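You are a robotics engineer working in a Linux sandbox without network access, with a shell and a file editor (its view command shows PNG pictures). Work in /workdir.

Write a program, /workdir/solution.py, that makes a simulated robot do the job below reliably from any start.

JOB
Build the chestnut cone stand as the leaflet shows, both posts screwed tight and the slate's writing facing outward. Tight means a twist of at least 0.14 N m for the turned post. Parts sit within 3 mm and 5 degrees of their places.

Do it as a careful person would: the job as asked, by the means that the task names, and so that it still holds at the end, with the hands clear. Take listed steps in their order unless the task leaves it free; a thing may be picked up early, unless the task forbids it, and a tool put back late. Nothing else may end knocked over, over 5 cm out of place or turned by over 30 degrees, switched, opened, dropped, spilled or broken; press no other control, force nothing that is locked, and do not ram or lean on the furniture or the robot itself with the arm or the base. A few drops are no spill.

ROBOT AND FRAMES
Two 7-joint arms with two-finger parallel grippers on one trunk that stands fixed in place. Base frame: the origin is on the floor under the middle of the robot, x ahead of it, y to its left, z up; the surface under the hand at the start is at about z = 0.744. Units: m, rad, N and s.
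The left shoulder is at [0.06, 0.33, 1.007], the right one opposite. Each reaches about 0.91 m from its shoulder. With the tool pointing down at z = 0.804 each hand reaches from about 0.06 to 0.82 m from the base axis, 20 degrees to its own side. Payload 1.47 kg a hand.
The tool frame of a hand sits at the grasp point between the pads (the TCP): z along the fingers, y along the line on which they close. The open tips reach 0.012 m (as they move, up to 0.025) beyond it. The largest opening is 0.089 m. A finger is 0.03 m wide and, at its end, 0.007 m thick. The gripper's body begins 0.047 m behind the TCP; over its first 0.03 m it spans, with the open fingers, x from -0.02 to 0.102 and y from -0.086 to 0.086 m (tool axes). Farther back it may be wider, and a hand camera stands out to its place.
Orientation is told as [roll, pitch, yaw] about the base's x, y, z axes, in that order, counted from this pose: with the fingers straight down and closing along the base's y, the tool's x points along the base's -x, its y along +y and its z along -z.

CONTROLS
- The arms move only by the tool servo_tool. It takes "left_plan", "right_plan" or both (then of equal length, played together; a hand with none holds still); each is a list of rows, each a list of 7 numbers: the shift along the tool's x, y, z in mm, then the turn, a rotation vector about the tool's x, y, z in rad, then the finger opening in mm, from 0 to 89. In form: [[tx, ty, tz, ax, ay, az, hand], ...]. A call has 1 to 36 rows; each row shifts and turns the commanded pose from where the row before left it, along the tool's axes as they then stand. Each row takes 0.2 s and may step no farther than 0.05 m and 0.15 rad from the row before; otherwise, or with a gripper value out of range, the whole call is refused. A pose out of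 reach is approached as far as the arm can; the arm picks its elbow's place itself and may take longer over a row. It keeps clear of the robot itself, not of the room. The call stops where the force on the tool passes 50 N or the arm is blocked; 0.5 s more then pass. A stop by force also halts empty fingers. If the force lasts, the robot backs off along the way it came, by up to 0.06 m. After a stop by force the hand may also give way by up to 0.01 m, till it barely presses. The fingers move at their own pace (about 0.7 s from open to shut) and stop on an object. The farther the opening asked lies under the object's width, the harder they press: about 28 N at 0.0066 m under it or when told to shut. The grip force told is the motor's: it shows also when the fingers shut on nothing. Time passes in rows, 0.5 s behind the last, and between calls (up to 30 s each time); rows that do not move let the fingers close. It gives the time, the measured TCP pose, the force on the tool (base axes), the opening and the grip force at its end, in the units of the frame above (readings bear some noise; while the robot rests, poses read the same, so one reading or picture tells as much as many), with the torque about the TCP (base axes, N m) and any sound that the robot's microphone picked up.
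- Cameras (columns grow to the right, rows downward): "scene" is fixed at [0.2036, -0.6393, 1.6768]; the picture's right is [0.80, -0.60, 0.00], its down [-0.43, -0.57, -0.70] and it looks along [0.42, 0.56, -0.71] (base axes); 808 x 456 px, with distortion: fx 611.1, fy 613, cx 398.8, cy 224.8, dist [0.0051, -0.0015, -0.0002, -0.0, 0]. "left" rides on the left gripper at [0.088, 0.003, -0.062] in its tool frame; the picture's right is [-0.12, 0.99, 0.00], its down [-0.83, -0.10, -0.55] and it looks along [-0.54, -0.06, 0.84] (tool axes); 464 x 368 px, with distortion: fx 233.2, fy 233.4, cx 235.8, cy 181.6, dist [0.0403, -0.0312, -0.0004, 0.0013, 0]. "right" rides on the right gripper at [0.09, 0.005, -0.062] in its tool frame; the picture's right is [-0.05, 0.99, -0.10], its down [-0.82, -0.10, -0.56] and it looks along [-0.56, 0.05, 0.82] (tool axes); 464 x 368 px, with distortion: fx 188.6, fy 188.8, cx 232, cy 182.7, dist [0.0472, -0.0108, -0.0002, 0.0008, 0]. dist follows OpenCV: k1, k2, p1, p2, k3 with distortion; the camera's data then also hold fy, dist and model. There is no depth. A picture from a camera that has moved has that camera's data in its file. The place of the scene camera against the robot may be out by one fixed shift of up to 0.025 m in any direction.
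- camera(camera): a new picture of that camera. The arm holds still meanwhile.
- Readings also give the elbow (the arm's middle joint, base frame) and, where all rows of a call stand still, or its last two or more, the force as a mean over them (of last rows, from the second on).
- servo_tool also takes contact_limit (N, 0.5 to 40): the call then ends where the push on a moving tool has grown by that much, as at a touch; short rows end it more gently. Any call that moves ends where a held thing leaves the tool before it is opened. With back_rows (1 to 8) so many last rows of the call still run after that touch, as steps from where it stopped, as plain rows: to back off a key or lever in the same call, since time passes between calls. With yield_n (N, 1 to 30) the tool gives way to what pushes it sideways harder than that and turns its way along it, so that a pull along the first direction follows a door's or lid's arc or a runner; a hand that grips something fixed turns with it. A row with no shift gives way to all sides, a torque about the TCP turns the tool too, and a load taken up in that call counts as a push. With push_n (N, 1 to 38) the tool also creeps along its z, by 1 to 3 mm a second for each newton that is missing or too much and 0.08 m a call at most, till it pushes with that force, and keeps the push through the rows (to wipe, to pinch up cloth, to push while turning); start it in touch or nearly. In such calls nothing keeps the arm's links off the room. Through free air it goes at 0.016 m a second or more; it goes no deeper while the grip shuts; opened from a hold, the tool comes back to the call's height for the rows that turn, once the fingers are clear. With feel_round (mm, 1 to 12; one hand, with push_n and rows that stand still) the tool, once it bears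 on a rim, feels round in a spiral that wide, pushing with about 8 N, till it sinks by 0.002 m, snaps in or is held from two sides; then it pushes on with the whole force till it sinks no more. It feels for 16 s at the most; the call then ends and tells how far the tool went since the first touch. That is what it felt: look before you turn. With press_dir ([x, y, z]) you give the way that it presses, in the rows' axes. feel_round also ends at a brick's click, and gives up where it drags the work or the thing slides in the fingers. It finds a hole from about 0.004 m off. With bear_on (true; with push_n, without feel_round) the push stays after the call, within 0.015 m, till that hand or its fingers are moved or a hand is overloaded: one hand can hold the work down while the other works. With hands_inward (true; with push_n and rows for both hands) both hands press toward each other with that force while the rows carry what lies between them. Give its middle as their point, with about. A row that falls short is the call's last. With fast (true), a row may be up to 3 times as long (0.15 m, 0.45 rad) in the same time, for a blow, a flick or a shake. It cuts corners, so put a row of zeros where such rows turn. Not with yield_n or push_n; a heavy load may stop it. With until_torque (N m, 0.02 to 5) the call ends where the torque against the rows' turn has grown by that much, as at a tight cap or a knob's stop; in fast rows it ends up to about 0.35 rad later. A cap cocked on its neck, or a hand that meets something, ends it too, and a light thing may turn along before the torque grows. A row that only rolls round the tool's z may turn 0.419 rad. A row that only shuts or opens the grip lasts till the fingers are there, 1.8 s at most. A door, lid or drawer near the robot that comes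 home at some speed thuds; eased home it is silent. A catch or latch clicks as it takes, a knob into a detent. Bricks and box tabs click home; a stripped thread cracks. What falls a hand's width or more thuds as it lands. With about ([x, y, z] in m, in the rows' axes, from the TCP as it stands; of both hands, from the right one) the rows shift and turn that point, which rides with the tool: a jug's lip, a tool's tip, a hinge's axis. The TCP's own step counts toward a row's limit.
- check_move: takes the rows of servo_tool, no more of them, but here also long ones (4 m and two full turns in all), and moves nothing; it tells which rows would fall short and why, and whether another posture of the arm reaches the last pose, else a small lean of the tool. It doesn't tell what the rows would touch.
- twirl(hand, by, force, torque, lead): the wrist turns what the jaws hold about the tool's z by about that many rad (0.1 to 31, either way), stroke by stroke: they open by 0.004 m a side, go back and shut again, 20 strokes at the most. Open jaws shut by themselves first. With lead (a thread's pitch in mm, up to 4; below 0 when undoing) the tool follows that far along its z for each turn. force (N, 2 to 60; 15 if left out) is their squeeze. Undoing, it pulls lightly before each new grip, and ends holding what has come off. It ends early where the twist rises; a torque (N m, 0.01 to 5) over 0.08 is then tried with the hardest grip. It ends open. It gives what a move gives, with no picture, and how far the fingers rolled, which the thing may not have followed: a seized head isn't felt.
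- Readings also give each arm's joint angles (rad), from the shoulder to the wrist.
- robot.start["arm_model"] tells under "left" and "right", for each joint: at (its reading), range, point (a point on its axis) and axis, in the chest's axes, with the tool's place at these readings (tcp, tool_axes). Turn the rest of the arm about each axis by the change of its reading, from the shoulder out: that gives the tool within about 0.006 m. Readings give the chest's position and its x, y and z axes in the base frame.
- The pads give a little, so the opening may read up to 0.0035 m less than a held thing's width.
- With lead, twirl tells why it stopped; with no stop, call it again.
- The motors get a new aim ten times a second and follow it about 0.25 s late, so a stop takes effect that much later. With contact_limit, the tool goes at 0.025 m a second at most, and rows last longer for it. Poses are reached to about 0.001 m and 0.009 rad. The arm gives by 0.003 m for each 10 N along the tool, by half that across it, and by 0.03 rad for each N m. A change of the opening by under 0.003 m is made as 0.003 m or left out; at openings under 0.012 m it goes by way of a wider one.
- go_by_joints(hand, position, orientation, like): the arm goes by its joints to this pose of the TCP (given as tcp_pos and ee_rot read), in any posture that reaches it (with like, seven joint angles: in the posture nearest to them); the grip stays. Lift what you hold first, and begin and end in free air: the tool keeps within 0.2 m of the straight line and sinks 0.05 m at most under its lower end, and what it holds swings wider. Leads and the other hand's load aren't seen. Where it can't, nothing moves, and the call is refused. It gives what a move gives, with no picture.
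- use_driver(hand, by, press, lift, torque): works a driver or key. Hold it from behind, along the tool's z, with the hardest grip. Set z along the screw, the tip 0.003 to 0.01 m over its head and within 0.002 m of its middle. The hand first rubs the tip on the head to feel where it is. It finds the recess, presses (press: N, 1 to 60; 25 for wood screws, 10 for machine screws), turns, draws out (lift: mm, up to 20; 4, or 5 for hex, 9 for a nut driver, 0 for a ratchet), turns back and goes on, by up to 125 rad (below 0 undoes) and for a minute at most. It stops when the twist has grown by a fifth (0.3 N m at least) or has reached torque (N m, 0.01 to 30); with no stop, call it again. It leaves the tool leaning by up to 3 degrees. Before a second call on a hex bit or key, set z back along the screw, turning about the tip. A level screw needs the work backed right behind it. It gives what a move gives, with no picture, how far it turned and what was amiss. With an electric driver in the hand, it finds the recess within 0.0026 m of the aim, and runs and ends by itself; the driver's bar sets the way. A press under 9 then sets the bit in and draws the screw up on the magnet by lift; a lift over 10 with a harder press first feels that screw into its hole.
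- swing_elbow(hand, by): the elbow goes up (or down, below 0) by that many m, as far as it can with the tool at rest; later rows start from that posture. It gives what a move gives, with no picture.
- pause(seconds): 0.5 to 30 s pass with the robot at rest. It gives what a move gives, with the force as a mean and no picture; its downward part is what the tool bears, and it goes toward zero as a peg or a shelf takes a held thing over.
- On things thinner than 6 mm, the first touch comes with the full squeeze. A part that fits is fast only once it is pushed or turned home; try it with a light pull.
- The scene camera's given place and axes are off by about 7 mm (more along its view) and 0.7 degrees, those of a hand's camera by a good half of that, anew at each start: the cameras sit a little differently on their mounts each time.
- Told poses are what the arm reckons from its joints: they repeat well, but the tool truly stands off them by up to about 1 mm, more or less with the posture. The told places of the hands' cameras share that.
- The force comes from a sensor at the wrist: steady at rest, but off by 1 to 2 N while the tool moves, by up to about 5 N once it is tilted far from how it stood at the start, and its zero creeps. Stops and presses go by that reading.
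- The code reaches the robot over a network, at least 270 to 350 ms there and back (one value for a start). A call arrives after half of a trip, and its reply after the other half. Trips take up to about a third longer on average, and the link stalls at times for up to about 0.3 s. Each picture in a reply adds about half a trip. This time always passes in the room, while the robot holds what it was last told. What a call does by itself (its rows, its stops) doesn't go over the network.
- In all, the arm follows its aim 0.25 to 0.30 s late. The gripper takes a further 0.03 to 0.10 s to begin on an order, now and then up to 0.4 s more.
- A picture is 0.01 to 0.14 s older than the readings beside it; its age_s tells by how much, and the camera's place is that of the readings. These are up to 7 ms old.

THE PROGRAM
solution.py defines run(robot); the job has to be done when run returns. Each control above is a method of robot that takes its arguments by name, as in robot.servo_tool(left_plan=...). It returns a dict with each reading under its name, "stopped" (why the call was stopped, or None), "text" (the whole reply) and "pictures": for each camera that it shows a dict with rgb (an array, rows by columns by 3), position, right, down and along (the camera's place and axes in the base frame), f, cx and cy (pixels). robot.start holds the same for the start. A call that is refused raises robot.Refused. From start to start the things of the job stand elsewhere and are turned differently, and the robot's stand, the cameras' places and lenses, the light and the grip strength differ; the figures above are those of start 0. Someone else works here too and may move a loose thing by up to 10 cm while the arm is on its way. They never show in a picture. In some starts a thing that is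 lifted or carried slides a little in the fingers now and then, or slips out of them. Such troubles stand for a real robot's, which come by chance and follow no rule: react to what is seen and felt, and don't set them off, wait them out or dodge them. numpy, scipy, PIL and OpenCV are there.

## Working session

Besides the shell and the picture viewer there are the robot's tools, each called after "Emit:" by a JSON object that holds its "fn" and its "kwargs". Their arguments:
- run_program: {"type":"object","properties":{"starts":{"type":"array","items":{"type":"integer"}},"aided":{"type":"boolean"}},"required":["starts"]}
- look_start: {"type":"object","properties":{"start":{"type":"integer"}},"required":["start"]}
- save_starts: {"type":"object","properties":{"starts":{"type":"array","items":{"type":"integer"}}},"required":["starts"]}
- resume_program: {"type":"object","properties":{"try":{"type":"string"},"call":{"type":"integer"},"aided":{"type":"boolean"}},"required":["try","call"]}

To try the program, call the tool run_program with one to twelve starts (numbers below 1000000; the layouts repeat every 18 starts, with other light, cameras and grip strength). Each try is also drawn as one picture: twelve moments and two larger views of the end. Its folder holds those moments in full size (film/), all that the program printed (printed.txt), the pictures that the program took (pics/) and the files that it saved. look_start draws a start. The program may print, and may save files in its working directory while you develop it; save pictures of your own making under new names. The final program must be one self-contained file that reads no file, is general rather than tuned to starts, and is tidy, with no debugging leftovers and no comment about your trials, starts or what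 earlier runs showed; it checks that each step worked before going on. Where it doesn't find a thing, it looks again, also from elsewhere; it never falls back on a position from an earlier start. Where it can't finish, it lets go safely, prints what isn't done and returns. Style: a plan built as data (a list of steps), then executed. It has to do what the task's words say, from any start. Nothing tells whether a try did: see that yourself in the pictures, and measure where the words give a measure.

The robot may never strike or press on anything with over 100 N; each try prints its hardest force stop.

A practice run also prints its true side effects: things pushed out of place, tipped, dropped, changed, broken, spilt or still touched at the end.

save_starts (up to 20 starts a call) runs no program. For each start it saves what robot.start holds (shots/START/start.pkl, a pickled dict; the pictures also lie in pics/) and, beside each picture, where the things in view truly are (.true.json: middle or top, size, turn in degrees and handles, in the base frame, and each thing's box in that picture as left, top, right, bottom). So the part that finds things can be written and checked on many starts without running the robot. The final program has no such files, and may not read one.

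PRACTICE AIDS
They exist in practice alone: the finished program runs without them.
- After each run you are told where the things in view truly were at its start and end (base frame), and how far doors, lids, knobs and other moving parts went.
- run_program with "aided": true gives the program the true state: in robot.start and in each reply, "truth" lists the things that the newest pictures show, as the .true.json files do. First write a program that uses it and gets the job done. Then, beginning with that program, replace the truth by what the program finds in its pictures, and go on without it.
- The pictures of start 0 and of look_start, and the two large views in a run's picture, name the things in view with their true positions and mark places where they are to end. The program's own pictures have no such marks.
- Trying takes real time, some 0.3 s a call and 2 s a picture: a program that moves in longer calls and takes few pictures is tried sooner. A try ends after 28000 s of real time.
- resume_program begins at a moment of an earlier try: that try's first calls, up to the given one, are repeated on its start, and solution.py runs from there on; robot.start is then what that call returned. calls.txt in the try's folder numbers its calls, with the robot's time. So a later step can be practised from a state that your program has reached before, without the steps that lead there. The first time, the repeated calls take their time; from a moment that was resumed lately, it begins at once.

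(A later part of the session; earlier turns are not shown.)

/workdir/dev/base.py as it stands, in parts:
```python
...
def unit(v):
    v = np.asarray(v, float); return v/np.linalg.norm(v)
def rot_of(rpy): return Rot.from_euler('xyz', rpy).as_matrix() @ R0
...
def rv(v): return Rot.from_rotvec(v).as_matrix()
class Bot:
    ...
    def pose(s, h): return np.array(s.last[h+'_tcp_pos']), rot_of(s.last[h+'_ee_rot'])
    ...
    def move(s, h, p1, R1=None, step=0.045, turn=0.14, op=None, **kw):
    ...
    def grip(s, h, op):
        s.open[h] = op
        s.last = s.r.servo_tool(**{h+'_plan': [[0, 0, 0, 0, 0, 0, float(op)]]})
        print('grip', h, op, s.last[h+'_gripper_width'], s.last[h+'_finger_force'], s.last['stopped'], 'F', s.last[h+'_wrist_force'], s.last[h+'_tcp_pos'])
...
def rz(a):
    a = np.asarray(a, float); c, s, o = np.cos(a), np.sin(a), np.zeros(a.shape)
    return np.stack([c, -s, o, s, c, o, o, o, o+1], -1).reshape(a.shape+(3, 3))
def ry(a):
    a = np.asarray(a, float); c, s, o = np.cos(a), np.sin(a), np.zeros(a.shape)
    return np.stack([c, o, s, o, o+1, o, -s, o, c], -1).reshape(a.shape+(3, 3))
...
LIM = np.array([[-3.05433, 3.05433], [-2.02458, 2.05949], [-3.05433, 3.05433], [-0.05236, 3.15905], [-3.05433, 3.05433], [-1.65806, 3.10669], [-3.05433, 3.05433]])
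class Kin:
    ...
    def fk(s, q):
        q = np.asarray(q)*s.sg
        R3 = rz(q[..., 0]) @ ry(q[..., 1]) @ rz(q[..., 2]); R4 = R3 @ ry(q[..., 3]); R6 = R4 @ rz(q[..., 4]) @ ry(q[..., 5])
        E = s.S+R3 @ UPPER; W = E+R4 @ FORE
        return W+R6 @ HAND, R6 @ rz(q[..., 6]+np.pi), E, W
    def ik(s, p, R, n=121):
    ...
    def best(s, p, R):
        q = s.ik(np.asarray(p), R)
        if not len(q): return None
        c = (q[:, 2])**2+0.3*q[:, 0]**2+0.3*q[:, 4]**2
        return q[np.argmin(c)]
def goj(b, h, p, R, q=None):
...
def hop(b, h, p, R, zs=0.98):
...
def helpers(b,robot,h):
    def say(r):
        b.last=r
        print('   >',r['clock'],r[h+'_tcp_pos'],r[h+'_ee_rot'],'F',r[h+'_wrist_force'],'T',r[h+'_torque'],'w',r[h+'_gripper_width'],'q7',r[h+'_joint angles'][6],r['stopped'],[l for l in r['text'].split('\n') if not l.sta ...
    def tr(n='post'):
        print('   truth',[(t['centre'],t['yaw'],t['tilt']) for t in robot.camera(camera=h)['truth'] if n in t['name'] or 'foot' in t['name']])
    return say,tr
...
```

Emit:
{"fn": "resume_program", "kwargs": {"try": "006_start16", "call": 7, "aided": true}}

```text
start 16: the program ran to its end; ended at 25 s after 9 calls; force stops 0; side effects: cone post is still touched; picture: runs/007_start16/film.png
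truly, at the start (base frame, m): marble foot middle [0.561, -0.006, 0.764], turned 153.0 degrees; holed rail middle [0.867, -0.076, 0.754], turned -103.0 degrees; paper cone middle [0.712, 0.183, 0.764], turned 107.0 degrees; paper cone middle [0.9, -0.354, 0.764], turned 180.0 degrees; paper cone middle [0.674, 0.4, 0.764], turned 112.0 degrees; price slate middle [0.691, 0.29, 0.785], turned 7.0 degrees; turned post middle [0.682, -0.26, 0.761], turned 90.0 degrees; turned post middle [0.594, -0.266, 0.761], turned -160.0 degrees; slate holder middle [0.691, 0.29, 0.756], turned -173.0 degrees
truly, at the end (base frame, m): marble foot middle [0.561, -0.006, 0.764], turned 153.0 degrees; holed rail middle [0.867, -0.076, 0.754], turned -103.0 degrees; paper cone middle [0.712, 0.183, 0.764], turned 107.0 degrees; paper cone middle [0.9, -0.354, 0.764], turned 180.0 degrees; paper cone middle [0.674, 0.4, 0.764], turned 112.0 degrees; price slate middle [0.691, 0.29, 0.785], turned 7.0 degrees; turned post middle [0.682, -0.26, 0.761], turned 90.0 degrees; turned post middle [0.578, -0.272, 0.997], turned 1.0 degrees
['stopped', 'text', 'clock', 'left_tcp_pos', 'left_ee_rot', 'left_wrist_force', 'left_torque', 'left_gripper_width', 'left_finger_force', 'left_joint angles', 'left_elbow', 'right_tcp_pos', 'right_ee_rot', 'right_wrist_force', 'right_torque', 'right_gripper_width', 'right_finger_force', 'right_joint angles', 'right_elbow', "right joints allow a turn about the tool's z of", 'chest position', 'chest axes', 'truth', 'pictures', 'arm_model']
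[ 0.571 -0.273  0.928] [-0.403  0.084  0.206  2.525 -1.04  -0.471  0.597] [ 0.461 -0.16  -0.246  2.43   1.532  0.08  -1.65 ]
True [-0.433, 0.044, 0.211, 2.464, -1.258, -0.449, 0.824]
move right [ 0.571 -0.273  1.028] err mm [ 0.9  0.4 -0.8] rad [ 0.001  0.    -0.   ] None F [-0.2, -0.2, -0.8] w 0.024 27.5 clk 17.9 real 2.0 []
True [-0.442, -0.047, 0.248, 2.058, -2.204, -0.529, 1.913]
move right [ 0.672 -0.273  1.028] err mm [ 0.   0.6 -1.1] rad [ 0.    -0.     0.002] None F [-0.2, -0.1, -1.0] w 0.024 27.7 clk 20.8 real 1.8 []
True [-0.208, 0.304, 0.122, 1.574, -2.508, -0.545, 2.253]
move right [ 0.572 -0.272  1.026] err mm [ 2.4  0.1 -0.3] rad [ 0.007 -0.037  0.014] None F [0.2, -0.1, -0.6] w 0.024 27.7 clk 24.2 real 2.9 []
refused it found no way there; nothing moved
False [0.284, 0.846, -0.571, 0.693, -2.712, -1.642, 3.058]
refused it found no way there; nothing moved
False [0.284, 0.846, -0.571, 0.693, -2.712, -1.642, 3.058]
refused it found no way there; nothing moved
False [0.284, 0.846, -0.571, 0.693, -2.712, -1.642, 3.058]
```

```bash
cd /workdir; cat dev/base.py > solution.py; cat >> solution.py <<'EOF'
def run(robot):
    b = Bot(robot); h='right'; say,tr=helpers(b,robot,h); k=Kin(h); b.open[h]=10
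    rng=np.random.default_rng(0); log=[]
    def Q(): return np.array(b.last[h+'_joint angles'])
    def target():
        while True:
            p=rng.uniform([0.42,-0.5,1.0],[0.72,0.05,1.08]); a=rng.uniform(-np.pi,np.pi)
            R=rv(np.array([np.cos(a),np.sin(a),0])*rng.uniform(0,1.5))@rot_of([0,0,rng.uniform(-np.pi,np.pi)])
            q=k.ik(p,R)
            q=q[(abs(q[:,2])<0.9)&(abs(q[:,0])<1.5)&(q>LIM[:,0]+.2).all(1)&(q<LIM[:,1]-.2).all(1)]
            if len(q): return p,R,q[rng.integers(len(q))]
    for i in range(90):
        p,R,q=target(); q0=Q(); t=b.last['clock']
        ok=goj(b,h,p,R,q); log.append(('j',q0,q,Q(),ok,b.last[h+'_gripper_width'],b.last['clock']-t))
        if ok:
            p1=p+rng.normal(size=3)*[.05,.05,.02]; R1=rv(rng.normal(size=3)*0.25*(i%2))@R
            if len(k.ik(p1,R1)):
                q0=Q(); t=b.last['clock']; b.move(h,p1,R1); log.append(('c',q0,(p1,R1),Q(),b.last['stopped'],b.last['text'],b.last['clock']-t))
                if ((Q()<LIM[:,0]+.1)|(Q()>LIM[:,1]-.1)).any(): b.move(h,p,R)
    pickle.dump(log,open('log.pkl','wb'))
    print('.'*3000)
EOF
```

```text
(no output)
```

Emit:
{"fn": "resume_program", "kwargs": {"try": "006_start16", "call": 7}}

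```text
start 16: the program ran to its end; ended at 375 s after 147 calls; force stops 0; side effects: none; picture: runs/008_start16/film.png
truly, at the start (base frame, m): marble foot middle [0.561, -0.006, 0.764], turned 153.0 degrees; holed rail middle [0.867, -0.076, 0.754], turned -103.0 degrees; paper cone middle [0.712, 0.183, 0.764], turned 107.0 degrees; paper cone middle [0.9, -0.354, 0.764], turned 180.0 degrees; paper cone middle [0.674, 0.4, 0.764], turned 112.0 degrees; price slate middle [0.691, 0.29, 0.785], turned 7.0 degrees; turned post middle [0.682, -0.26, 0.761], turned 90.0 degrees; turned post middle [0.594, -0.266, 0.761], turned -160.0 degrees; slate holder middle [0.691, 0.29, 0.756], turned -173.0 degrees
truly, at the end (base frame, m): marble foot middle [0.561, -0.006, 0.764], turned 153.0 degrees; holed rail middle [0.867, -0.076, 0.754], turned -103.0 degrees; paper cone middle [0.712, 0.183, 0.764], turned 107.0 degrees; paper cone middle [0.9, -0.354, 0.764], turned 180.0 degrees; paper cone middle [0.674, 0.4, 0.764], turned 112.0 degrees; price slate middle [0.691, 0.29, 0.785], turned 7.0 degrees; turned post middle [0.788, -0.255, 0.761], turned 7.0 degrees; turned post middle [0.642, -0.245, 0.761], turned 76.0 degrees
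................................................................................................................................................................................................................................................................................................................................................................................................................................................................................................................................................................................................................................................................................................................................................................................................................................................................................................................................................................................................................................................................................................................................................................................................................................................................................................................................................................................................................................................................................................................................................................................................................................................................................................................................................................................................................................................................................................................................................................................................................................................................................................................................................................................................................................................................................................................................................................................................................................................................................................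...................................................................................................
```

```bash
cd /workdir/dev; grep -n "left the tool" ../runs/008_start16/printed.txt | cut -c1-250; grep refused ../runs/008_start16/printed.txt | sort | uniq -c; cat > an1.py <<'EOF'
from base import *
import sys
k=Kin('right')
log=pickle.load(open(sys.argv[1],'rb'))
out=[]
for e in log:
    if e[0]!='j': continue
    _,q0,q,qe,ok,w,dt=e
    t=np.linspace(0,1,41)[:,None]; p,R,E,W=k.fk(q0+(q-q0)*t)
    d=p[-1]-p[0]; u=np.clip((p-p[0])@d/(d@d),0,1); dev=np.linalg.norm(p-p[0]-u[:,None]*d,axis=1).max(); sink=min(p[0,2],p[-1,2])-p[:,2].min()
    up=R[:,2,:]; tilt=np.degrees(np.arccos(np.clip(up@up[0],-1,1)))
    out.append((w>0.015,ok,dev,sink,tilt.max(),tilt[-1],abs(q-q0).max(),dt,abs(q-qe).max()))
o=np.array(out,float)
print(o[o[:,0]>0].round(2)); e=o[o[:,0]==0]
good=(e[:,2]<0.2)&(e[:,3]<0.05)
print('empty: good&ok',(good&(e[:,1]>0)).sum(),'good&refused',(good&(e[:,1]==0)).sum(),'bad&ok',(~good&(e[:,1]>0)).sum(),'bad&ref',(~good&(e[:,1]==0)).sum())
print(e[good!=(e[:,1]>0)].round(2)); print(e[e[:,1]>0][:,-1].round(2))
EOF
python3 an1.py ../runs/008_start16/log.pkl
```

```text
47:goj stopped stopped (right hand): the held thing left the tool; the commanded pose is now the measured one
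     30 refused it found no way there; nothing moved
[[  1.     0.     0.1    0.05  48.9   48.9    2.01   0.     2.01]
 [  1.     0.     0.14   0.    50.04  50.04   2.04   0.     2.04]
 [  1.     0.     0.1    0.02  78.98  76.9    2.68   0.     2.68]
 [  1.     0.     0.21   0.02  64.24   4.79   3.3    0.     3.3 ]
 [  1.     0.     0.08   0.    43.67  43.67   1.79   0.     1.79]
 [  1.     0.     0.11   0.    51.23  23.41   2.9    0.     2.9 ]
 [  1.     0.     0.2    0.    41.48  26.03   3.49   0.     3.49]
 [  1.     0.     0.03   0.    28.1   28.1    0.97   0.     0.97]
 [  1.     0.     0.09   0.    55.48  55.47   1.9    0.     1.9 ]
 [  1.     0.     0.12   0.    59.01  59.01   1.81   0.     1.81]
 [  1.     0.     0.23   0.    78.24  78.24   2.15   0.     2.15]
 [  1.     0.     0.13   0.    94.56  94.56   1.9    0.     1.9 ]
 [  1.     0.     0.11   0.    40.67  40.6    2.15   0.     2.15]
 [  1.     0.     0.14   0.05 124.94 124.94   2.53   0.     2.53]
 [  1.     0.     0.18   0.06  56.89  56.89   2.09   0.     2.09]
 [  1.     0.     0.2    0.    80.19  75.15   3.44   0.     3.44]
 [  1.     0.     0.07   0.    86.34  74.13   3.1    0.     3.1 ]
 [  1.     0.     0.11   0.01  69.33  69.33   2.19   0.     2.19]
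 [  1.     1.     0.03   0.    45.68  45.68   0.96   9.     0.06]
 [  1.     0.     0.24   0.   102.21 102.21   3.51   0.     3.51]
 [  1.     0.     0.2    0.15 124.06 102.93   3.52   0.     3.52]
 [  1.     1.     0.01   0.   118.59 118.59   2.76   4.9    0.01]
 [  1.     1.     0.14   0.11 120.1  120.1    4.14   6.4    0.01]
 [  1.     1.     0.04   0.    58.    58.     1.77   3.     0.01]
 [  1.     1.     0.02   0.01  43.46  43.46   1.15   3.2    0.  ]
 [  1.     1.     0.03   0.    54.04  53.93   2.17   3.9    0.04]
 [  1.     1.     0.03   0.    77.9   77.9    1.62   3.1    0.06]
 [  1.     0.     0.25   0.11  91.82  48.39   4.07   0.     4.07]
 [  1.     0.     0.16   0.    38.46  38.46   2.75   0.     2.75]
 [  1.     1.     0.07   0.02  99.24  98.34   1.73   5.1    0.02]
 [  1.     1.     0.07   0.    54.7   54.7    1.67   3.4    0.03]
 [  1.     1.     0.07   0.04  25.99   9.67   4.49   6.1    0.02]
 [  1.     0.     0.08   0.    82.99  82.99   1.67   0.     1.67]
 [  1.     0.     0.17   0.    47.    40.46   3.25   0.     3.25]
 [  1.     1.     0.23   0.2   77.94  77.87   2.1    5.5    0.06]
 [  1.     0.     0.22   0.18 111.45 111.45   3.12   0.     3.12]
 [  1.     0.     0.32   0.11 129.12 110.42   3.85   0.     3.85]
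 [  1.     0.     0.25   0.07  93.38  90.44   3.9    0.     3.9 ]
 [  1.     0.     0.09   0.06  94.54  53.55   3.3    0.     3.3 ]
 [  1.     0.     0.06   0.04  99.04  91.69   4.85   0.     4.85]
 [  1.     1.     0.03   0.    69.8   69.8    1.55   5.4    0.04]
 [  1.     1.     0.03   0.03  26.96  25.54   1.76   3.1    0.03]
 [  1.     1.     0.02   0.01  26.85  10.84   4.06   5.6    0.03]
 [  1.     1.     0.04   0.    40.58  40.58   3.68   5.3    0.05]
 [  1.     1.     0.02   0.    25.87  25.87   0.53   1.7    0.03]
 [  1.     0.     0.14   0.    93.53  92.58   3.29   0.     3.29]
 [  1.     1.     0.05   0.04  69.47  69.47   1.43   3.2    0.05]
 [  1.     1.     0.03   0.    47.6   47.6    2.38   3.8    0.02]
 [  1.     1.     0.04   0.02  41.11  41.11   2.11   3.8    0.01]
 [  1.     1.     0.11   0.    42.16  36.11   1.72   3.6    0.1 ]]
empty: good&ok 25 good&refused 0 bad&ok 15 bad&ref 0
[[  0.     1.     0.08   0.07  98.09  98.09   1.43   2.7    0.02]
 [  0.     1.     0.22   0.14  78.1   78.1    2.32   3.9    0.07]
 [  0.     1.     0.27   0.07  91.9   61.37   3.56   5.1    0.04]
 [  0.     1.     0.26   0.    20.87  16.5    2.19   3.8    0.08]
 [  0.     1.     0.18   0.15  70.87  50.59   3.02   5.2    0.05]
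 [  0.     1.     0.34   0.16 131.5  101.85   4.29   6.     0.1 ]
 [  0.     1.     0.26   0.   128.71  83.95   2.31   5.2    0.02]
 [  0.     1.     0.11   0.05 106.55 106.55   1.45   2.7    0.07]
 [  0.     1.     0.45   0.01  90.83  42.99   3.62   5.7    0.03]
 [  0.     1.     0.3    0.    64.43  64.43   3.15   4.6    0.09]
 [  0.     1.     0.23   0.11 111.62 111.06   3.04   4.6    0.07]
 [  0.     1.     0.32   0.01  76.57   5.5    3.3    5.4    0.  ]
 [  0.     1.     0.35   0.01  77.63  47.94   3.42   5.3    0.  ]
 [  0.     1.     0.23   0.    54.14  53.59   3.     4.4    0.07]
 [  0.     1.     0.31   0.    70.54  70.54   3.14   4.6    0.02]]
[1.91 0.   0.   0.06 0.03 0.02 0.   0.05 0.01 0.02 0.02 0.07 0.04 0.08 0.02 0.05 0.1  0.01 0.02 0.11 0.04 0.07 0.02 0.03 0.09 0.05 0.   0.06 0.07 0.06 0.01 0.04 0.   0.07 0.04 0.   0.   0.02 0.07
 0.02]
```

```bash
cd /workdir/dev; cat > an2.py <<'EOF'
from base import *
k=Kin('right')
log=pickle.load(open('../runs/008_start16/log.pkl','rb'))
out=[]
for e in log:
    if e[0]!='j': continue
    _,q0,q,qe,ok,w,dt=e
    if w<0.015: continue
    t=np.linspace(0,1,41)[:,None]; p,R,E,W=k.fk(q0+(q-q0)*t)
    wv=Rot.from_matrix(R[0].T@R[-1]).as_rotvec(); Rs=R[0]@rv(wv*t)
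    od=np.degrees(Rot.from_matrix(R.swapaxes(1,2)@Rs).magnitude().max())
    up=R[:,2,:]; t0=np.degrees(np.arccos(np.clip(up@up[0],-1,1))); t1=np.degrees(np.arccos(np.clip(up@up[-1],-1,1)))
    z=R[:,:,2]; zt=np.degrees(np.arccos(-z[:,2]))
    out.append((ok,od,(t0+t1).max()-t0[-1],np.minimum(t0,t1).max(),zt[0],zt[-1],zt.min(),zt.max(),np.degrees(np.linalg.norm(wv)),abs(q-q0).max(),dt,q0[5],q[5]))
o=np.array(out,float); print(o[np.argsort(o[:,2])].round(1))
EOF
python3 an2.py
```

```text
[[  1.    3.1   0.   12.9  59.3  43.5  43.5  59.3  27.6   0.5   1.7   0.8   1.2]
 [  1.    6.9   0.1  22.3  50.   78.2  50.   78.2  48.6   1.    9.   -0.5  -1.2]
 [  0.    4.7   0.2  14.1  50.   38.7  38.7  50.   87.4   1.    0.   -0.5   0.5]
 [  0.   11.6   0.4  19.3  67.8  60.9  58.9  67.8 135.3   2.7   0.    1.3  -1.4]
 [  1.   58.8   0.7  60.1  81.4  57.6  38.7  81.4 166.5   4.1   6.4  -0.7   1.1]
 [  0.   14.6   0.8  25.1  50.    0.2   0.2  50.   85.6   2.    0.   -0.5   1.6]
 [  0.   37.4   1.2  61.8  50.   82.3  37.7  82.3 124.9   2.5   0.   -0.5   2.1]
 [  1.   11.7   1.5  58.6  78.4  85.5  78.4  87.3 118.7   2.8   4.9  -1.3  -0.9]
 [  0.   13.    2.5  22.4  50.   41.8  41.8  52.1  61.1   1.8   0.   -0.5   0.4]
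 [  0.   24.5   4.1  48.   50.   45.5  22.1  50.  123.2   1.9   0.   -0.5   1.4]
 [  1.    5.8   4.2  36.7  43.6  33.3   5.2  43.6 101.9   1.4   3.2   1.1   1.5]
 [  1.    7.1   4.5  36.6  61.4  27.8  27.8  61.4 103.4   1.6   5.4   1.8   1.9]
 [  1.   20.3   4.8  40.6  11.   67.9  10.3  67.9  78.    1.6   3.1   2.    1.4]
 [  1.   10.7   5.   24.    0.6  43.    0.6  43.   44.6   1.1   3.2   1.5   1.4]
 [  1.    5.5   9.1  27.6  33.2  15.7  15.7  33.2 128.2   2.4   3.8   1.4   1.4]
 [  1.   23.4   9.5  31.7  49.7   8.1   0.4  49.7  71.1   1.7   3.4  -0.    1.6]
 [  1.    7.9  10.5  17.7  27.7  14.6  14.6  29.9 146.7   1.8   3.1   1.9   1.6]
 [  1.   20.4  11.2  34.2  57.6   0.6   0.6  57.6  61.4   1.8   3.    1.1   1.5]
 [  0.    6.3  12.   25.2  50.    9.9   9.4  50.  123.4   2.1   0.   -0.5   1.7]
 [  0.   12.8  13.3  35.7  50.    9.1   8.7  50.  157.    1.8   0.   -0.5   1.3]
 [  0.   23.5  16.   42.2  50.   19.4  18.4  50.   72.8   2.2   0.   -0.5   1.7]
 [  1.   14.7  16.3  34.2  43.   10.9  10.9  43.  125.7   2.2   3.9   1.3   2. ]
 [  0.   14.5  16.9  49.5  53.4  62.4  53.4  76.7 139.8   1.7   0.    0.3  -1.3]
 [  0.   14.5  17.   32.4  50.   69.9  34.4  69.9  88.5   2.    0.   -0.5   1.5]
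 [  0.    7.2  17.3  35.3  50.    7.8   7.8  50.  170.    1.9   0.   -0.5   1.1]
 [  1.   18.6  24.3  32.   15.8  37.3   5.6  37.3  89.    2.1   3.8   1.4   1.5]
 [  1.   32.9  27.2  49.2  53.4  61.3  13.2  61.3  85.2   2.1   5.5   0.3   1.8]
 [  1.   22.7  27.2  30.2  37.2  67.   32.4  67.6  59.3   1.7   3.6   1.8   0. ]
 [  1.   38.6  27.7  22.8  24.7  61.2  11.6  61.2 135.5   3.7   5.3   1.3   0.7]
 [  0.   31.4  27.9  51.5  50.   36.5  15.9  50.  173.3   2.1   0.   -0.5   1.7]
 [  0.   60.9  28.4  69.1  61.4  70.6   8.6  70.6 111.4   3.1   0.    1.8  -0.5]
 [  1.   15.7  31.5  63.9  67.8  35.9  27.5  67.8 178.9   1.7   5.1   1.3   0.4]
 [  0.   45.6  35.   42.   50.   80.   22.3  80.   61.2   2.1   0.   -0.5   1.3]
 [  0.   29.   36.4  21.3  50.   71.6  50.   90.7  91.5   3.5   0.   -0.5  -1. ]
 [  0.   72.3  36.8  67.6  78.4  74.3  74.3 123.7 116.4   3.5   0.   -1.3  -1.4]
 [  1.  179.8  36.8  22.1   8.    3.5   3.5  19.4 115.2   4.5   6.1   1.6   1.8]
 [  0.  178.2  37.6  54.5  61.4  49.8   1.7  68.7 169.9   3.9   0.    1.8  -1.3]
 [  0.  179.4  40.2  64.7  43.6  49.6  43.6  60.5 132.4   3.3   0.    1.1  -0.9]
 [  0.   21.7  43.1  57.1  50.   65.1  50.   98.2 166.1   3.4   0.   -0.5  -1.3]
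 [  0.   73.2  46.3  67.8  61.4  64.4   8.9  67.4  91.7   3.9   0.    1.8  -0.1]
 [  0.   38.2  50.7  63.2  50.   46.5  23.2  50.  126.7   2.7   0.   -0.5   2.2]
 [  1.  178.9  52.3  26.9  14.5  24.6  10.9  24.6 125.2   4.1   5.6   1.6   1.1]
 [  0.   38.2  55.   46.7  53.4  28.4  28.4  78.7  77.5   3.3   0.    0.3  -1.2]
 [  0.   32.9  55.6  63.5  50.   29.6  29.6  50.  152.    3.1   0.   -0.5   1.3]
 [  0.   45.4  55.7  27.9  50.   29.    6.9  50.  118.4   2.9   0.   -0.5   1.5]
 [  0.  176.4  56.9  72.5  61.4  36.6  36.   61.4 126.2   4.9   0.    1.8   1. ]
 [  0.   56.6  89.1  94.1  78.4  66.7  38.3  78.4 166.7   3.5   0.   -1.3   2.2]
 [  0.   64.3 104.9  73.8  61.4  36.7  33.   61.4 140.6   3.3   0.    1.8   1.9]
 [  0.  176.6 114.8  78.8  67.8  85.4   8.3  85.5  88.9   4.1   0.    1.3   0.7]
 [  0.   69.  127.   64.2  50.   52.9  13.7  52.9 119.6   3.3   0.   -0.5   2.3]]
```

```bash
cd /workdir/dev; cat > an3.py <<'EOF'
from base import *
k=Kin('right')
log=pickle.load(open('../runs/008_start16/log.pkl','rb'))
def jac(q):
    p,R,E,W=k.fk(np.r_[q[None],q+1e-6*np.eye(7)])
    return p[0],R[0],np.c_[p[1:]-p[0],Rot.from_matrix(R[1:]@R[0].T).as_rotvec()].T*1e6,(E[1:]-E[0]).T*1e6
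def track(q,p1,R1,n=20):
    p0,R0_,_,_=k.fk(q); w=Rot.from_matrix(R0_.T@R1).as_rotvec()
    for t in list(np.arange(1,n+1)/n)+[1,1]:
        p,R,J,_=jac(q); e=np.r_[p0+(p1-p0)*t-p,Rot.from_matrix(R0_@rv(w*t)@R.T).as_rotvec()]
        q=q+np.linalg.pinv(J)@e
    return q
for e in log:
    if e[0]!='c': continue
    _,q0,(p1,R1),qe,st,txt,dt=e
    pe,Re,Ee,_=k.fk(qe)
    q=track(q0,pe,Re); _,_,J,JE=jac(q); n=np.linalg.svd(J)[2][-1]; n*=np.sign(n[2])
    print(q0.round(1),'->',qe.round(1),'null %.2f'%(n@(qe-q)),'n.q %.2f'%(n@q),'dEz %.3f'%(JE[2]@n),'miss %.3f'%np.linalg.norm(pe-p1))
EOF
python3 an3.py | sed 's/  */ /g'
```

```text
[ 0.5 0.5 -0.4 2.1 -1. -1.1 1.3] -> [ 0.4 0.5 -0.5 2.2 -1.1 -1.3 1.3] null 0.04 n.q -0.99 dEz 0.022 miss 0.002
[ 0.1 0.6 0.3 2. -0.2 -0.9 -1.5] -> [ 0.1 0.6 0.4 1.8 -0.2 -0.7 -1.3] null -0.02 n.q 1.01 dEz -0.013 miss 0.001
[ 1.2 0.6 -0.6 1.5 -0.8 1.1 2.8] -> [ 1.2 0.5 -0.7 1.6 -0.8 1.1 2.9] null 0.00 n.q -0.20 dEz 0.021 miss 0.001
[ 1. 0.3 -0.5 1.5 -0.6 1.4 2.2] -> [ 0.9 0.2 -0.5 1.7 -0.7 1.3 2.2] null 0.01 n.q -0.60 dEz 0.004 miss 0.001
[-0.1 0.1 0.2 2.1 1.2 1.4 -1.1] -> [-0.1 -0.2 0.2 2.3 1.3 1.3 -1. ] null -0.01 n.q 0.51 dEz -0.002 miss 0.000
[ 1.4 -0.3 -0.9 2.3 -0.2 0.4 -2.8] -> [ 1. -0.4 -0.6 2.7 -0.5 -0. -2.5] null -0.03 n.q 0.92 dEz 0.006 miss 0.001
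[-0.6 0.5 0.8 1.2 -0.3 1.6 -2.3] -> [-0.9 0.3 0.9 1.4 -0.1 1.6 -2.4] null -0.01 n.q 0.75 dEz -0.015 miss 0.001
[ 0.8 0.8 -0.9 0.7 0.7 1.8 2.1] -> [ 1.6 0.6 -1.2 1.8 0.7 0.3 1.8] null -0.15 n.q -0.10 dEz 0.037 miss 0.001
[-0.4 0.4 0.8 1.7 -1.2 1.7 2.4] -> [-0.3 0.3 0.9 1.9 -1.1 1.8 2.6] null -0.03 n.q 1.80 dEz -0.020 miss 0.001
[ 0.5 0.6 0.6 1.1 -0.6 1.9 1.1] -> [ 0.4 0.6 0.6 1.1 -0.6 1.9 1. ] null -0.01 n.q 1.18 dEz -0.024 miss 0.001
[ 0.1 0.2 0.2 1.7 0.4 1.1 -1.3] -> [ 0.1 0.5 0.1 1.2 0.3 1.3 -1.3] null 0.01 n.q -0.39 dEz -0.003 miss 0.001
[-0.3 -0.2 0.7 2.3 -1.3 0.8 2.4] -> [-0.3 -0. 0.8 2.1 -1.3 0.8 2.6] null -0.02 n.q 0.75 dEz -0.000 miss 0.001
[ 0.1 0.4 0.5 1.6 -1. 1.2 2.1] -> [ 0. -0.1 0.5 2.1 -0.8 1.1 2. ] null -0.01 n.q 0.22 dEz -0.000 miss 0.001
[ 0.3 0.1 -0.2 1.7 0.6 1.5 2.4] -> [ 0.4 -0. -0.2 1.9 0.6 1.4 2.4] null 0.00 n.q -0.41 dEz 0.000 miss 0.000
[ 0.9 0.2 -0.4 1.7 -0.5 1.5 2.2] -> [ 1. 0.3 -0.3 1.5 -0.4 1.8 2.3] null 0.02 n.q -0.42 dEz 0.003 miss 0.001
[-0.6 -0.9 0.7 2.8 -1. 0. 2.1] -> [-0.3 -0.7 0.5 2.7 -0.8 0.3 1.9] null -0.06 n.q -0.82 dEz -0.033 miss 0.001
[-0.1 -0.3 0.2 2.4 0.3 0.3 -0.1] -> [ 0.4 0.2 -0.3 1.6 0.7 1.2 -2.1] null 0.03 n.q -0.78 dEz 0.002 miss 0.001
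[ 0.9 0.6 -0.5 1.2 0.1 1.3 0. ] -> [ 0.9 0.7 -0.6 1.1 0.2 1.3 0.5] null 0.02 n.q -0.91 dEz 0.024 miss 0.001
[-0.2 -0.3 -0.1 2.2 0.6 1.2 2. ] -> [-0.2 -0.3 0. 2.1 0.6 1.1 2.1] null 0.00 n.q 0.07 dEz -0.001 miss 0.002
[-0.2 0.2 0.2 1.6 -0.3 1.3 -2.6] -> [-0.3 0.1 0.1 1.8 -0.3 1.2 -2.8] null -0.00 n.q 0.20 dEz -0.000 miss 0.002
[-0.4 -0.2 0.8 2. 0.3 1.2 2.4] -> [-0.3 -0.6 0.7 2.2 0.5 1.2 2.5] null 0.00 n.q 0.14 dEz -0.042 miss 0.001
[-0.8 0.4 0.8 1.5 -0.2 2.1 -2.8] -> [-0.4 0.9 0.7 0.7 -0.4 2.4 -2.8] null 0.00 n.q 0.40 dEz -0.027 miss 0.001
[-0.2 0.4 0.7 1.5 -0.7 1.1 -1.7] -> [-0.5 0.5 0.9 1.5 -0.2 0.9 -2.2] null -0.02 n.q 0.39 dEz -0.030 miss 0.001
[-0.1 -0.4 0.1 2.2 -0.1 1.3 1.4] -> [-0.1 -0.8 0.1 2.6 -0. 1.4 1.4] null 0.01 n.q -0.43 dEz -0.012 miss 0.000
[ 0.7 0.5 -0.1 1.1 0. 1.5 0.2] -> [0.5 0.9 0. 0.7 0.5 1.9 0.6] null 0.01 n.q -0.51 dEz 0.004 miss 0.002
[ 1.2 0.4 -0.8 1.8 -0.9 1.1 1.8] -> [ 1.2 0.4 -0.8 1.8 -0.9 1.1 1.8] null 0.00 n.q -0.56 dEz 0.023 miss 0.001
[-0.9 1. 0.8 1.3 -2.3 -1.2 -0.3] -> [-0.8 1.2 0.9 1.2 -2.1 -1.3 -0.3] null -0.02 n.q 1.82 dEz -0.057 miss 0.001
[ 0. 0.6 0.6 1.2 -0.4 2.2 1.6] -> [-0. 0.5 0.6 1.2 -0.4 2.2 1.6] null -0.01 n.q 1.25 dEz -0.019 miss 0.001
[ 1.3 -1.6 -0.8 2.4 -1.3 1.6 -0.5] -> [ 1.1 -1.8 -0.8 2.5 -1.2 1.5 -0.9] null -0.15 n.q 2.35 dEz -0.130 miss 0.000
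[-0.5 0.2 0.5 2.1 1.7 1.1 2.5] -> [-0.5 0.3 0.5 1.9 1.7 1. 2.5] null -0.01 n.q 0.18 dEz -0.007 miss 0.002
[ 0.7 0.5 0.7 1.5 -1.3 2.1 -0.2] -> [ 0.9 0.7 0.5 1.4 -1.4 2.3 0.1] null -0.01 n.q 1.42 dEz -0.030 miss 0.001
[ 0.2 0.6 0.6 1. 2.8 -1.4 -2.4] -> [ 0. 0.4 0.6 1.4 2.9 -1.3 -2.5] null 0.02 n.q -1.05 dEz -0.008 miss 0.000
[-0.3 -0.6 -0.1 2.7 1.3 0.8 1.3] -> [-0.3 -0.1 0.1 2.1 0.9 0.8 1.9] null -0.01 n.q 0.29 dEz -0.000 miss 0.001
[-0.2 0.9 -0.4 1.4 -1.3 -1.4 -0.4] -> [-0.1 0.9 -0.4 1.3 -1.2 -1.3 -0.4] null 0.01 n.q -0.17 dEz 0.028 miss 0.001
[-0.3 0.7 0.1 1.1 -2.5 -1.2 2.8] -> [-0.5 0.3 0.1 1.6 -2.5 -1.1 2.5] null -0.04 n.q 1.28 dEz -0.002 miss 0.002
[ 0.8 -0.3 -0.2 2.3 -0.9 0.9 1. ] -> [ 0.8 -0.2 -0.2 2.2 -0.9 0.9 1.1] null 0.01 n.q -0.93 dEz 0.001 miss 0.001
[ 0.9 0.3 -0.6 2.2 0.5 -0.6 2.1] -> [ 0.8 0.2 -0.5 2.2 0.4 -0.3 2.2] null 0.01 n.q -1.69 dEz 0.001 miss 0.001
[-0.7 0.6 0.7 1.3 2.8 -1.5 -0.5] -> [-0.4 0.8 0.2 0.7 3. -1.7 -0.6] null -0.60 n.q -0.69 dEz -0.009 miss 0.009
[0.2 0.6 0.4 1. 0.2 2.2 1.7] -> [0.4 0.6 0.3 0.9 0.2 2.3 1.9] null -0.01 n.q 0.54 dEz -0.009 miss 0.001
[ 1.4 0.1 -0.6 2.2 1.9 -0.8 1.7] -> [ 1.3 0.2 -0.6 2.1 2. -0.8 1.6] null 0.01 n.q -1.33 dEz 0.004 miss 0.001
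[-0.3 0.3 0.8 1.6 0.3 1.2 2.2] -> [-0.6 0.1 0.8 1.8 0.6 1.3 1.9] null -0.02 n.q 1.00 dEz -0.001 miss 0.001
[ 0.5 0.4 0.4 1.4 -0.8 1.6 -0.9] -> [ 0.4 0.2 0.3 1.8 -0.7 1.4 -0.9] null 0.00 n.q 0.05 dEz -0.002 miss 0.001
[-0.8 0.5 0.9 1.7 -2.1 -0.3 -2.7] -> [-0.9 0.7 1.1 1.7 -2.2 -0.1 -2.6] null -0.13 n.q 1.87 dEz -0.035 miss 0.000
[ 0.5 -0.5 -0.4 2.5 0.3 0.6 2.3] -> [ 0.5 -0.6 -0.3 2.6 0.3 0.5 2.5] null -0.04 n.q -1.33 dEz 0.015 miss 0.001
[-0.5 -0.1 0.6 2.5 -1.1 -0.8 -0.2] -> [-0.6 0.1 0.5 2.5 -1. -1. -0.5] null -0.02 n.q 0.80 dEz -0.001 miss 0.001
[ 0.2 0.7 0.4 0.8 -0.2 1.8 -0.2] -> [ 0.1 0.4 0.4 1.2 -0.1 1.6 -0.1] null -0.00 n.q 0.39 dEz -0.010 miss 0.001
[ 0.7 -0.3 -0.5 2.4 1. 1.1 -2.8] -> [ 0.6 -0.3 -0.5 2.4 0.8 1.2 -2.7] null 0.01 n.q -0.20 dEz 0.010 miss 0.001
[ 0.7 1. -0.8 0.7 0.3 2.6 0.4] -> [ 0.8 0.8 -0.8 1.3 0. 2.2 0.2] null 0.08 n.q -1.16 dEz 0.054 miss 0.000
[ 0.5 0.3 -0.1 2.2 -0.5 -0.8 2.2] -> [ 0.7 0.2 -0.1 2.6 -0.3 -1.2 1.6] null 0.03 n.q -0.84 dEz 0.001 miss 0.001
[ 0.6 0.6 -0.6 1.1 0.4 1.5 2.9] -> [ 0.9 0.2 -0.7 1.7 0.2 1.3 2.9] null 0.00 n.q -0.76 dEz 0.005 miss 0.001
[-0.6 0.5 0.6 1.3 2.8 -1.4 -0.4] -> [-0.2 0.5 0.1 1.4 2.7 -1.6 -0.3] null -0.47 n.q 0.17 dEz -0.012 miss 0.001
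[ 0. 0.3 -0.7 1.5 0.6 2. 1.8] -> [-0. 0.3 -0.7 1.5 0.6 2. 1.8] null -0.00 n.q -0.54 dEz 0.013 miss 0.000
[ 0.1 0.3 0.1 1.5 -0.1 1.2 -1.9] -> [-0.1 0. 0.1 2. 0.5 0.8 -2.3] null 0.01 n.q 0.10 dEz 0.000 miss 0.001
[-1. 0.7 0.7 1.4 -2.2 -1.3 0.7] -> [-0.8 0.9 0.6 1. -2.3 -1.4 0.8] null -0.02 n.q 1.92 dEz -0.026 miss 0.001
[-0.8 0.3 0.8 1.4 -0.3 1.7 0.8] -> [-0.9 -0.2 0.8 1.9 -0.2 1.3 0.7] null 0.01 n.q 0.91 dEz -0.009 miss 0.000
```

```bash
cd /workdir; python3 - <<'EOF'
s=open('dev/base.py').read()
s=s.replace("        if not len(q): return None\n        c = (q[:, 2])**2","        q = q[q[:,5]>0.1]\n        if not len(q): return None\n        c = (q[:, 2])**2")
s+='''
def jmove(b,h,p,R,q=None):
    k=Kin(h); q0=np.array(b.last[h+'_joint angles']); p=np.asarray(p,float)
    if q is None: q=k.best(p,R)
    n=2
    while True:
        P,RR,_,_=k.fk(q0+(q-q0)*np.linspace(0,1,n)[:,None]); P[0],RR[0]=b.pose(h)
        d=np.einsum('nji,nj->ni',RR[:-1],np.diff(P,axis=0)); w=Rot.from_matrix(RR[:-1].swapaxes(1,2)@RR[1:]).as_rotvec()
        if np.linalg.norm(d,axis=1).max()<0.045 and np.linalg.norm(w,axis=1).max()<0.145: break
        n+=1
    rows=np.c_[d*1000,w,np.full(n-1,b.open[h])].tolist()
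    for i in range(0,len(rows),36):
        b.last=b.r.servo_tool(**{h+'_plan':rows[i:i+36]})
        if b.last['stopped']: print(b.last['stopped']); break
    print('jmove',((b.pose(h)[0]-p)*1000).round(1),q,b.last[h+'_joint angles'])
'''
open('dev/base.py','w').write(s)
EOF
cat dev/base.py > solution.py; cat >> solution.py <<'EOF'
def run(robot):
    b = Bot(robot); S=1.032; Z=0.7484; h='right'; say,tr=helpers(b,robot,h); b.open[h]=50
    sp=np.array([0.4763,-0.2476,Z])
    Rd=rot_of([0,0,np.pi]); G=0.085*S+0.002
    b.move(h,sp+[0,0,0.14],Rd)
    b.move(h,sp+[0,0,G],Rd,step=0.02); b.grip(h,10); b.move(h,sp+[0,0,0.2],Rd); tr()
    st=np.array([.4218,.0496,.7733])
    jmove(b,h,st+[0,0,0.18],Rd); b.move(h,st+[0,0,G+0.025],Rd)
    for i in range(3): say(robot.servo_tool(right_plan=[[0,0,0,0,0,0,10]]))
    for i in range(4): say(robot.servo_tool(right_plan=[[0.3,0,0,0,0,0,10]]))
    for i in range(3): b.move(h,st+[0,0,G+0.02],Rd)
    tr()
    say(b.move(h,st+[0,0,G-0.002],Rd,step=0.002,contact_limit=3)); tr()
    say(robot.twirl(hand=h,by=3.0,force=15,lead=1.0,torque=0.2)); tr()
    for i in range(3):
        say(robot.twirl(hand=h,by=12.0,force=15,lead=1.0,torque=0.2)); tr()
EOF
```

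```text
(no output)
```

Emit:
{"fn": "resume_program", "kwargs": {"try": "006_start16", "call": 17, "aided": true}}

```text
start 16: the program ran to its end; ended at 206 s after 28 calls; force stops 0; side effects: the hand isn't clear of cone post; picture: runs/009_start16/film.png
truly, at the start (base frame, m): marble foot middle [0.561, -0.006, 0.764], turned 153.0 degrees; holed rail middle [0.867, -0.076, 0.754], turned -103.0 degrees; paper cone middle [0.712, 0.183, 0.764], turned 107.0 degrees; paper cone middle [0.9, -0.354, 0.764], turned 180.0 degrees; paper cone middle [0.674, 0.4, 0.764], turned 112.0 degrees; price slate middle [0.691, 0.29, 0.785], turned 7.0 degrees; turned post middle [0.682, -0.26, 0.761], turned 90.0 degrees; turned post middle [0.594, -0.266, 0.761], turned -160.0 degrees; slate holder middle [0.691, 0.29, 0.756], turned -173.0 degrees
truly, at the end (base frame, m): marble foot middle [0.562, -0.005, 0.764], turned 153.0 degrees; holed rail middle [0.867, -0.076, 0.754], turned -103.0 degrees; paper cone middle [0.712, 0.183, 0.764], turned 107.0 degrees; paper cone middle [0.9, -0.354, 0.764], turned 180.0 degrees; paper cone middle [0.674, 0.4, 0.764], turned 112.0 degrees; price slate middle [0.691, 0.29, 0.785], turned 7.0 degrees; turned post middle [0.682, -0.26, 0.761], turned 90.0 degrees; turned post middle [0.422, 0.049, 0.827], turned 158.0 degrees; slate holder middle [0.691, 0.29, 0.756], turned -173.0 degrees
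 None []
   > 57.5 [0.4229, 0.049, 0.887] [-0.001, -0.004, -3.14] F [-0.1, -0.1, -0.8] T [0.01, 0.0, 0.0] w 0.024 q7 0.85 None []
move right [0.422 0.05  0.883] err mm [-0.4  0.   0.3] rad [-0.007  0.002  0.002] None F [0.1, 0.0, -0.9] w 0.024 27.7 clk 58.5 real 1.1 []
move right [0.422 0.05  0.883] err mm [0.7 0.2 0.2] rad [ 0.005 -0.005 -0.007] None F [-0.1, 0.1, -0.5] w 0.024 27.6 clk 59.6 real 1.2 []
move right [0.422 0.05  0.883] err mm [-0.3  0.2 -0.2] rad [0.001 0.004 0.002] None F [0.1, 0.2, -0.9] w 0.024 27.9 clk 60.7 real 1.6 []
   truth [([0.561, -0.006, 0.764], 153.0, 0), ([0.682, -0.26, 0.761], 90.0, 91), ([0.422, 0.05, 0.846], 87.0, 0)]
move right [0.422 0.05  0.861] err mm [-1.2  0.1  7.7] rad [-0.005 -0.     0.004] stopped in row 9 (right hand): the force on the tool changed by as much as was asked; the commanded pose now lies on the row's line, as far along as the tool got F [-0.3, 0.0, 0.1] w 0.024 28.0 clk 63.8 real 3.2 []
   > 63.8 [0.4206, 0.0497, 0.8687] [0.005, 0.0, -3.138] F [-0.3, 0.0, 0.1] T [0.02, 0.02, 0.02] w 0.024 q7 0.866 stopped in row 9 (right hand): the force on the tool changed by as much as was asked; the commanded pose now lies on the row's line, as far along as the tool got []
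   truth [([0.562, -0.005, 0.764], 153.0, 0), ([0.682, -0.26, 0.761], 90.0, 91), ([0.422, 0.049, 0.832], 87.0, 0)]
   > 80.9 [0.4218, 0.0494, 0.868] [0.009, 0.0, 2.236] F [0.1, 0.1, -0.3] T [-0.02, 0.02, 0.0] w 0.036 q7 1.74 None ['fingers rolled: 3.002', 'strokes: 3']
   truth [([0.562, -0.005, 0.764], 153.0, 0), ([0.682, -0.26, 0.761], 90.0, 91), ([0.422, 0.049, 0.831], -84.0, 0)]
   > 129.9 [0.4216, 0.0497, 0.8669] [0.003, -0.017, 2.791] F [0.0, 0.2, -0.3] T [-0.03, 0.0, 0.0] w 0.036 q7 1.194 None ['fingers rolled: 12.008', 'strokes: 5']
   truth [([0.562, -0.005, 0.764], 153.0, 0), ([0.682, -0.26, 0.761], 90.0, 91), ([0.422, 0.049, 0.829], -51.0, 0)]
   > 180.0 [0.4218, 0.0493, 0.8648] [-0.007, -0.026, -2.927] F [0.0, 0.3, 0.0] T [-0.04, 0.0, 0.0] w 0.036 q7 0.648 None ['fingers rolled: 12.008', 'strokes: 6']
   truth [([0.562, -0.005, 0.764], 153.0, 0), ([0.682, -0.26, 0.761], 90.0, 91), ([0.422, 0.049, 0.827], -16.0, 0)]
   > 205.6 [0.4222, 0.0502, 0.8637] [-0.007, -0.016, -2.1] F [0.2, 0.2, -0.1] T [-0.03, 0.03, 0.0] w 0.036 q7 -0.126 the twist at the wrist rose to the torque asked for ['fingers rolled: 3.019', 'strokes: 4']
   truth [([0.562, -0.005, 0.764], 153.0, 0), ([0.682, -0.26, 0.761], 90.0, 91), ([0.422, 0.049, 0.827], 158.0, 0)]
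```

```bash
cd /workdir/runs/009_start16; head -14 printed.txt | cut -c1-200
```

```text
move right [ 0.476 -0.248  0.888] err mm [ 0.1 -0.1  0.1] rad [-0.001 -0.002 -0.   ] None F [0.0, -0.2, 0.0] w 0.0495 0.0 clk 41.3 real 0.8 []
move right [ 0.476 -0.248  0.838] err mm [ 0.2  0.2 -0.4] rad [ 0.003  0.007 -0.001] None F [-0.1, -0.1, -0.1] w 0.0495 0.0 clk 42.8 real 1.1 []
grip right 10 0.024 28.6 None F [-0.2, 0.1, 0.2] [0.4763, -0.2473, 0.8379]
move right [ 0.476 -0.248  0.948] err mm [-0.5 -0.3  0.5] rad [-0.004 -0.002  0.   ] None F [0.0, 0.1, -0.9] w 0.024 27.9 clk 45.7 real 1.8 []
   truth [([0.561, -0.006, 0.764], 153.0, 0), ([0.682, -0.26, 0.761], 90.0, 91), ([0.477, -0.248, 0.912], 87.0, 1)]
jmove [-0.3  0.4  1. ] [ 0.568  0.199  0.261  1.844 -0.057  1.107  0.85 ] [0.545, 0.195, 0.286, 1.847, -0.059, 1.103, 0.85]
move right [0.422 0.05  0.888] err mm [ 0.1 -0.5 -0. ] rad [0.003 0.002 0.002] None F [-0.5, 0.1, -1.0] w 0.024 27.7 clk 50.0 real 1.7 []
   > 51.0 [0.4219, 0.0486, 0.8872] [-0.001, -0.004, -3.14] F [-0.3, 0.1, -0.7] T [-0.01, -0.04, 0.0] w 0.024 q7 0.85 None []
   > 52.1 [0.4219, 0.0487, 0.8874] [-0.001, -0.004, -3.14] F [-0.3, 0.1, -0.7] T [-0.01, -0.05, 0.0] w 0.024 q7 0.85 None []
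   > 53.2 [0.4219, 0.0487, 0.8873] [-0.001, -0.004, -3.14] F [-0.3, 0.1, -0.8] T [-0.02, -0.04, 0.0] w 0.024 q7 0.85 None []
   > 54.2 [0.4219, 0.0487, 0.8873] [-0.001, -0.004, -3.14] F [-0.2, 0.0, -0.7] T [-0.01, -0.03, 0.0] w 0.024 q7 0.85 None []
   > 55.3 [0.4219, 0.0486, 0.8873] [-0.001, -0.004, -3.14] F [-0.2, 0.1, -0.7] T [-0.01, -0.03, 0.0] w 0.024 q7 0.85 None []
   > 56.4 [0.4229, 0.0489, 0.8869] [-0.001, -0.004, -3.14] F [-0.1, -0.1, -0.7] T [0.02, -0.01, 0.0] w 0.024 q7 0.85 None []
   > 57.5 [0.4229, 0.049, 0.887] [-0.001, -0.004, -3.14] F [-0.1, -0.1, -0.8] T [0.01, 0.0, 0.0] w 0.024 q7 0.85 None []
```

```bash
cd /workdir; tail -3 runs/009_start16/calls.txt; cat dev/base.py > solution.py; cat >> solution.py <<'EOF'
def run(robot):
    b = Bot(robot); S=1.032; Z=0.7484; h='right'; say,tr=helpers(b,robot,h); b.open[h]=36
    b.grip(h,0); say(b.last)
    for i in range(3): say(robot.servo_tool(right_plan=[[0,0,0,0,0,0.02,0]]))
    tr()
    b.grip(h,36); p,R=b.pose(h); b.move(h,p-[0,0,0.02],R); b.grip(h,0)
    p,R=b.pose(h); d=unit([-0.89,0.457,0])
    for i in (1,2,3):
        say(b.move(h,p+d*0.02*i,R,step=0.005))
    tr()
    b.grip(h,50); tr(); b.move(h,p+[0,0,0.1],R)
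    goj(b,h,[0.35,-0.5,1.05],rot_of([0,0,2.0]))
    h='left'; say,tr=helpers(b,robot,h)
    a=rz(np.radians(22))@ry(np.radians(80.3))[:,2]; c=np.array([0.674,0.400,0.764]); g=c+a*0.055*S
    x=a; y=unit(np.cross([0,0,-1],x)); R=np.c_[x,y,np.cross(x,y)]
    p=g-R[:,2]*0.008
    hop(b,h,p-R[:,2]*0.08,R); b.grip(h,70); tr('cone'); b.move(h,p,R,step=0.02)
    for w in (60,57,54,51,48): b.grip(h,w)
    tr('cone'); b.move(h,p+[0,0,0.2],R); tr('cone')
    x=np.array([0,0,1.]); z=unit([0.5,-1,0]); R1=np.c_[x,np.cross(z,x),z]
    jmove(b,h,[0.6,0.15,1.0],R1); tr('cone')
    for w in (44,40): b.grip(h,w)
    tr('cone'); robot.camera(camera='scene')
EOF
```

```text
43 180.3 s camera
44 205.6 s twirl
45 205.9 s camera
```

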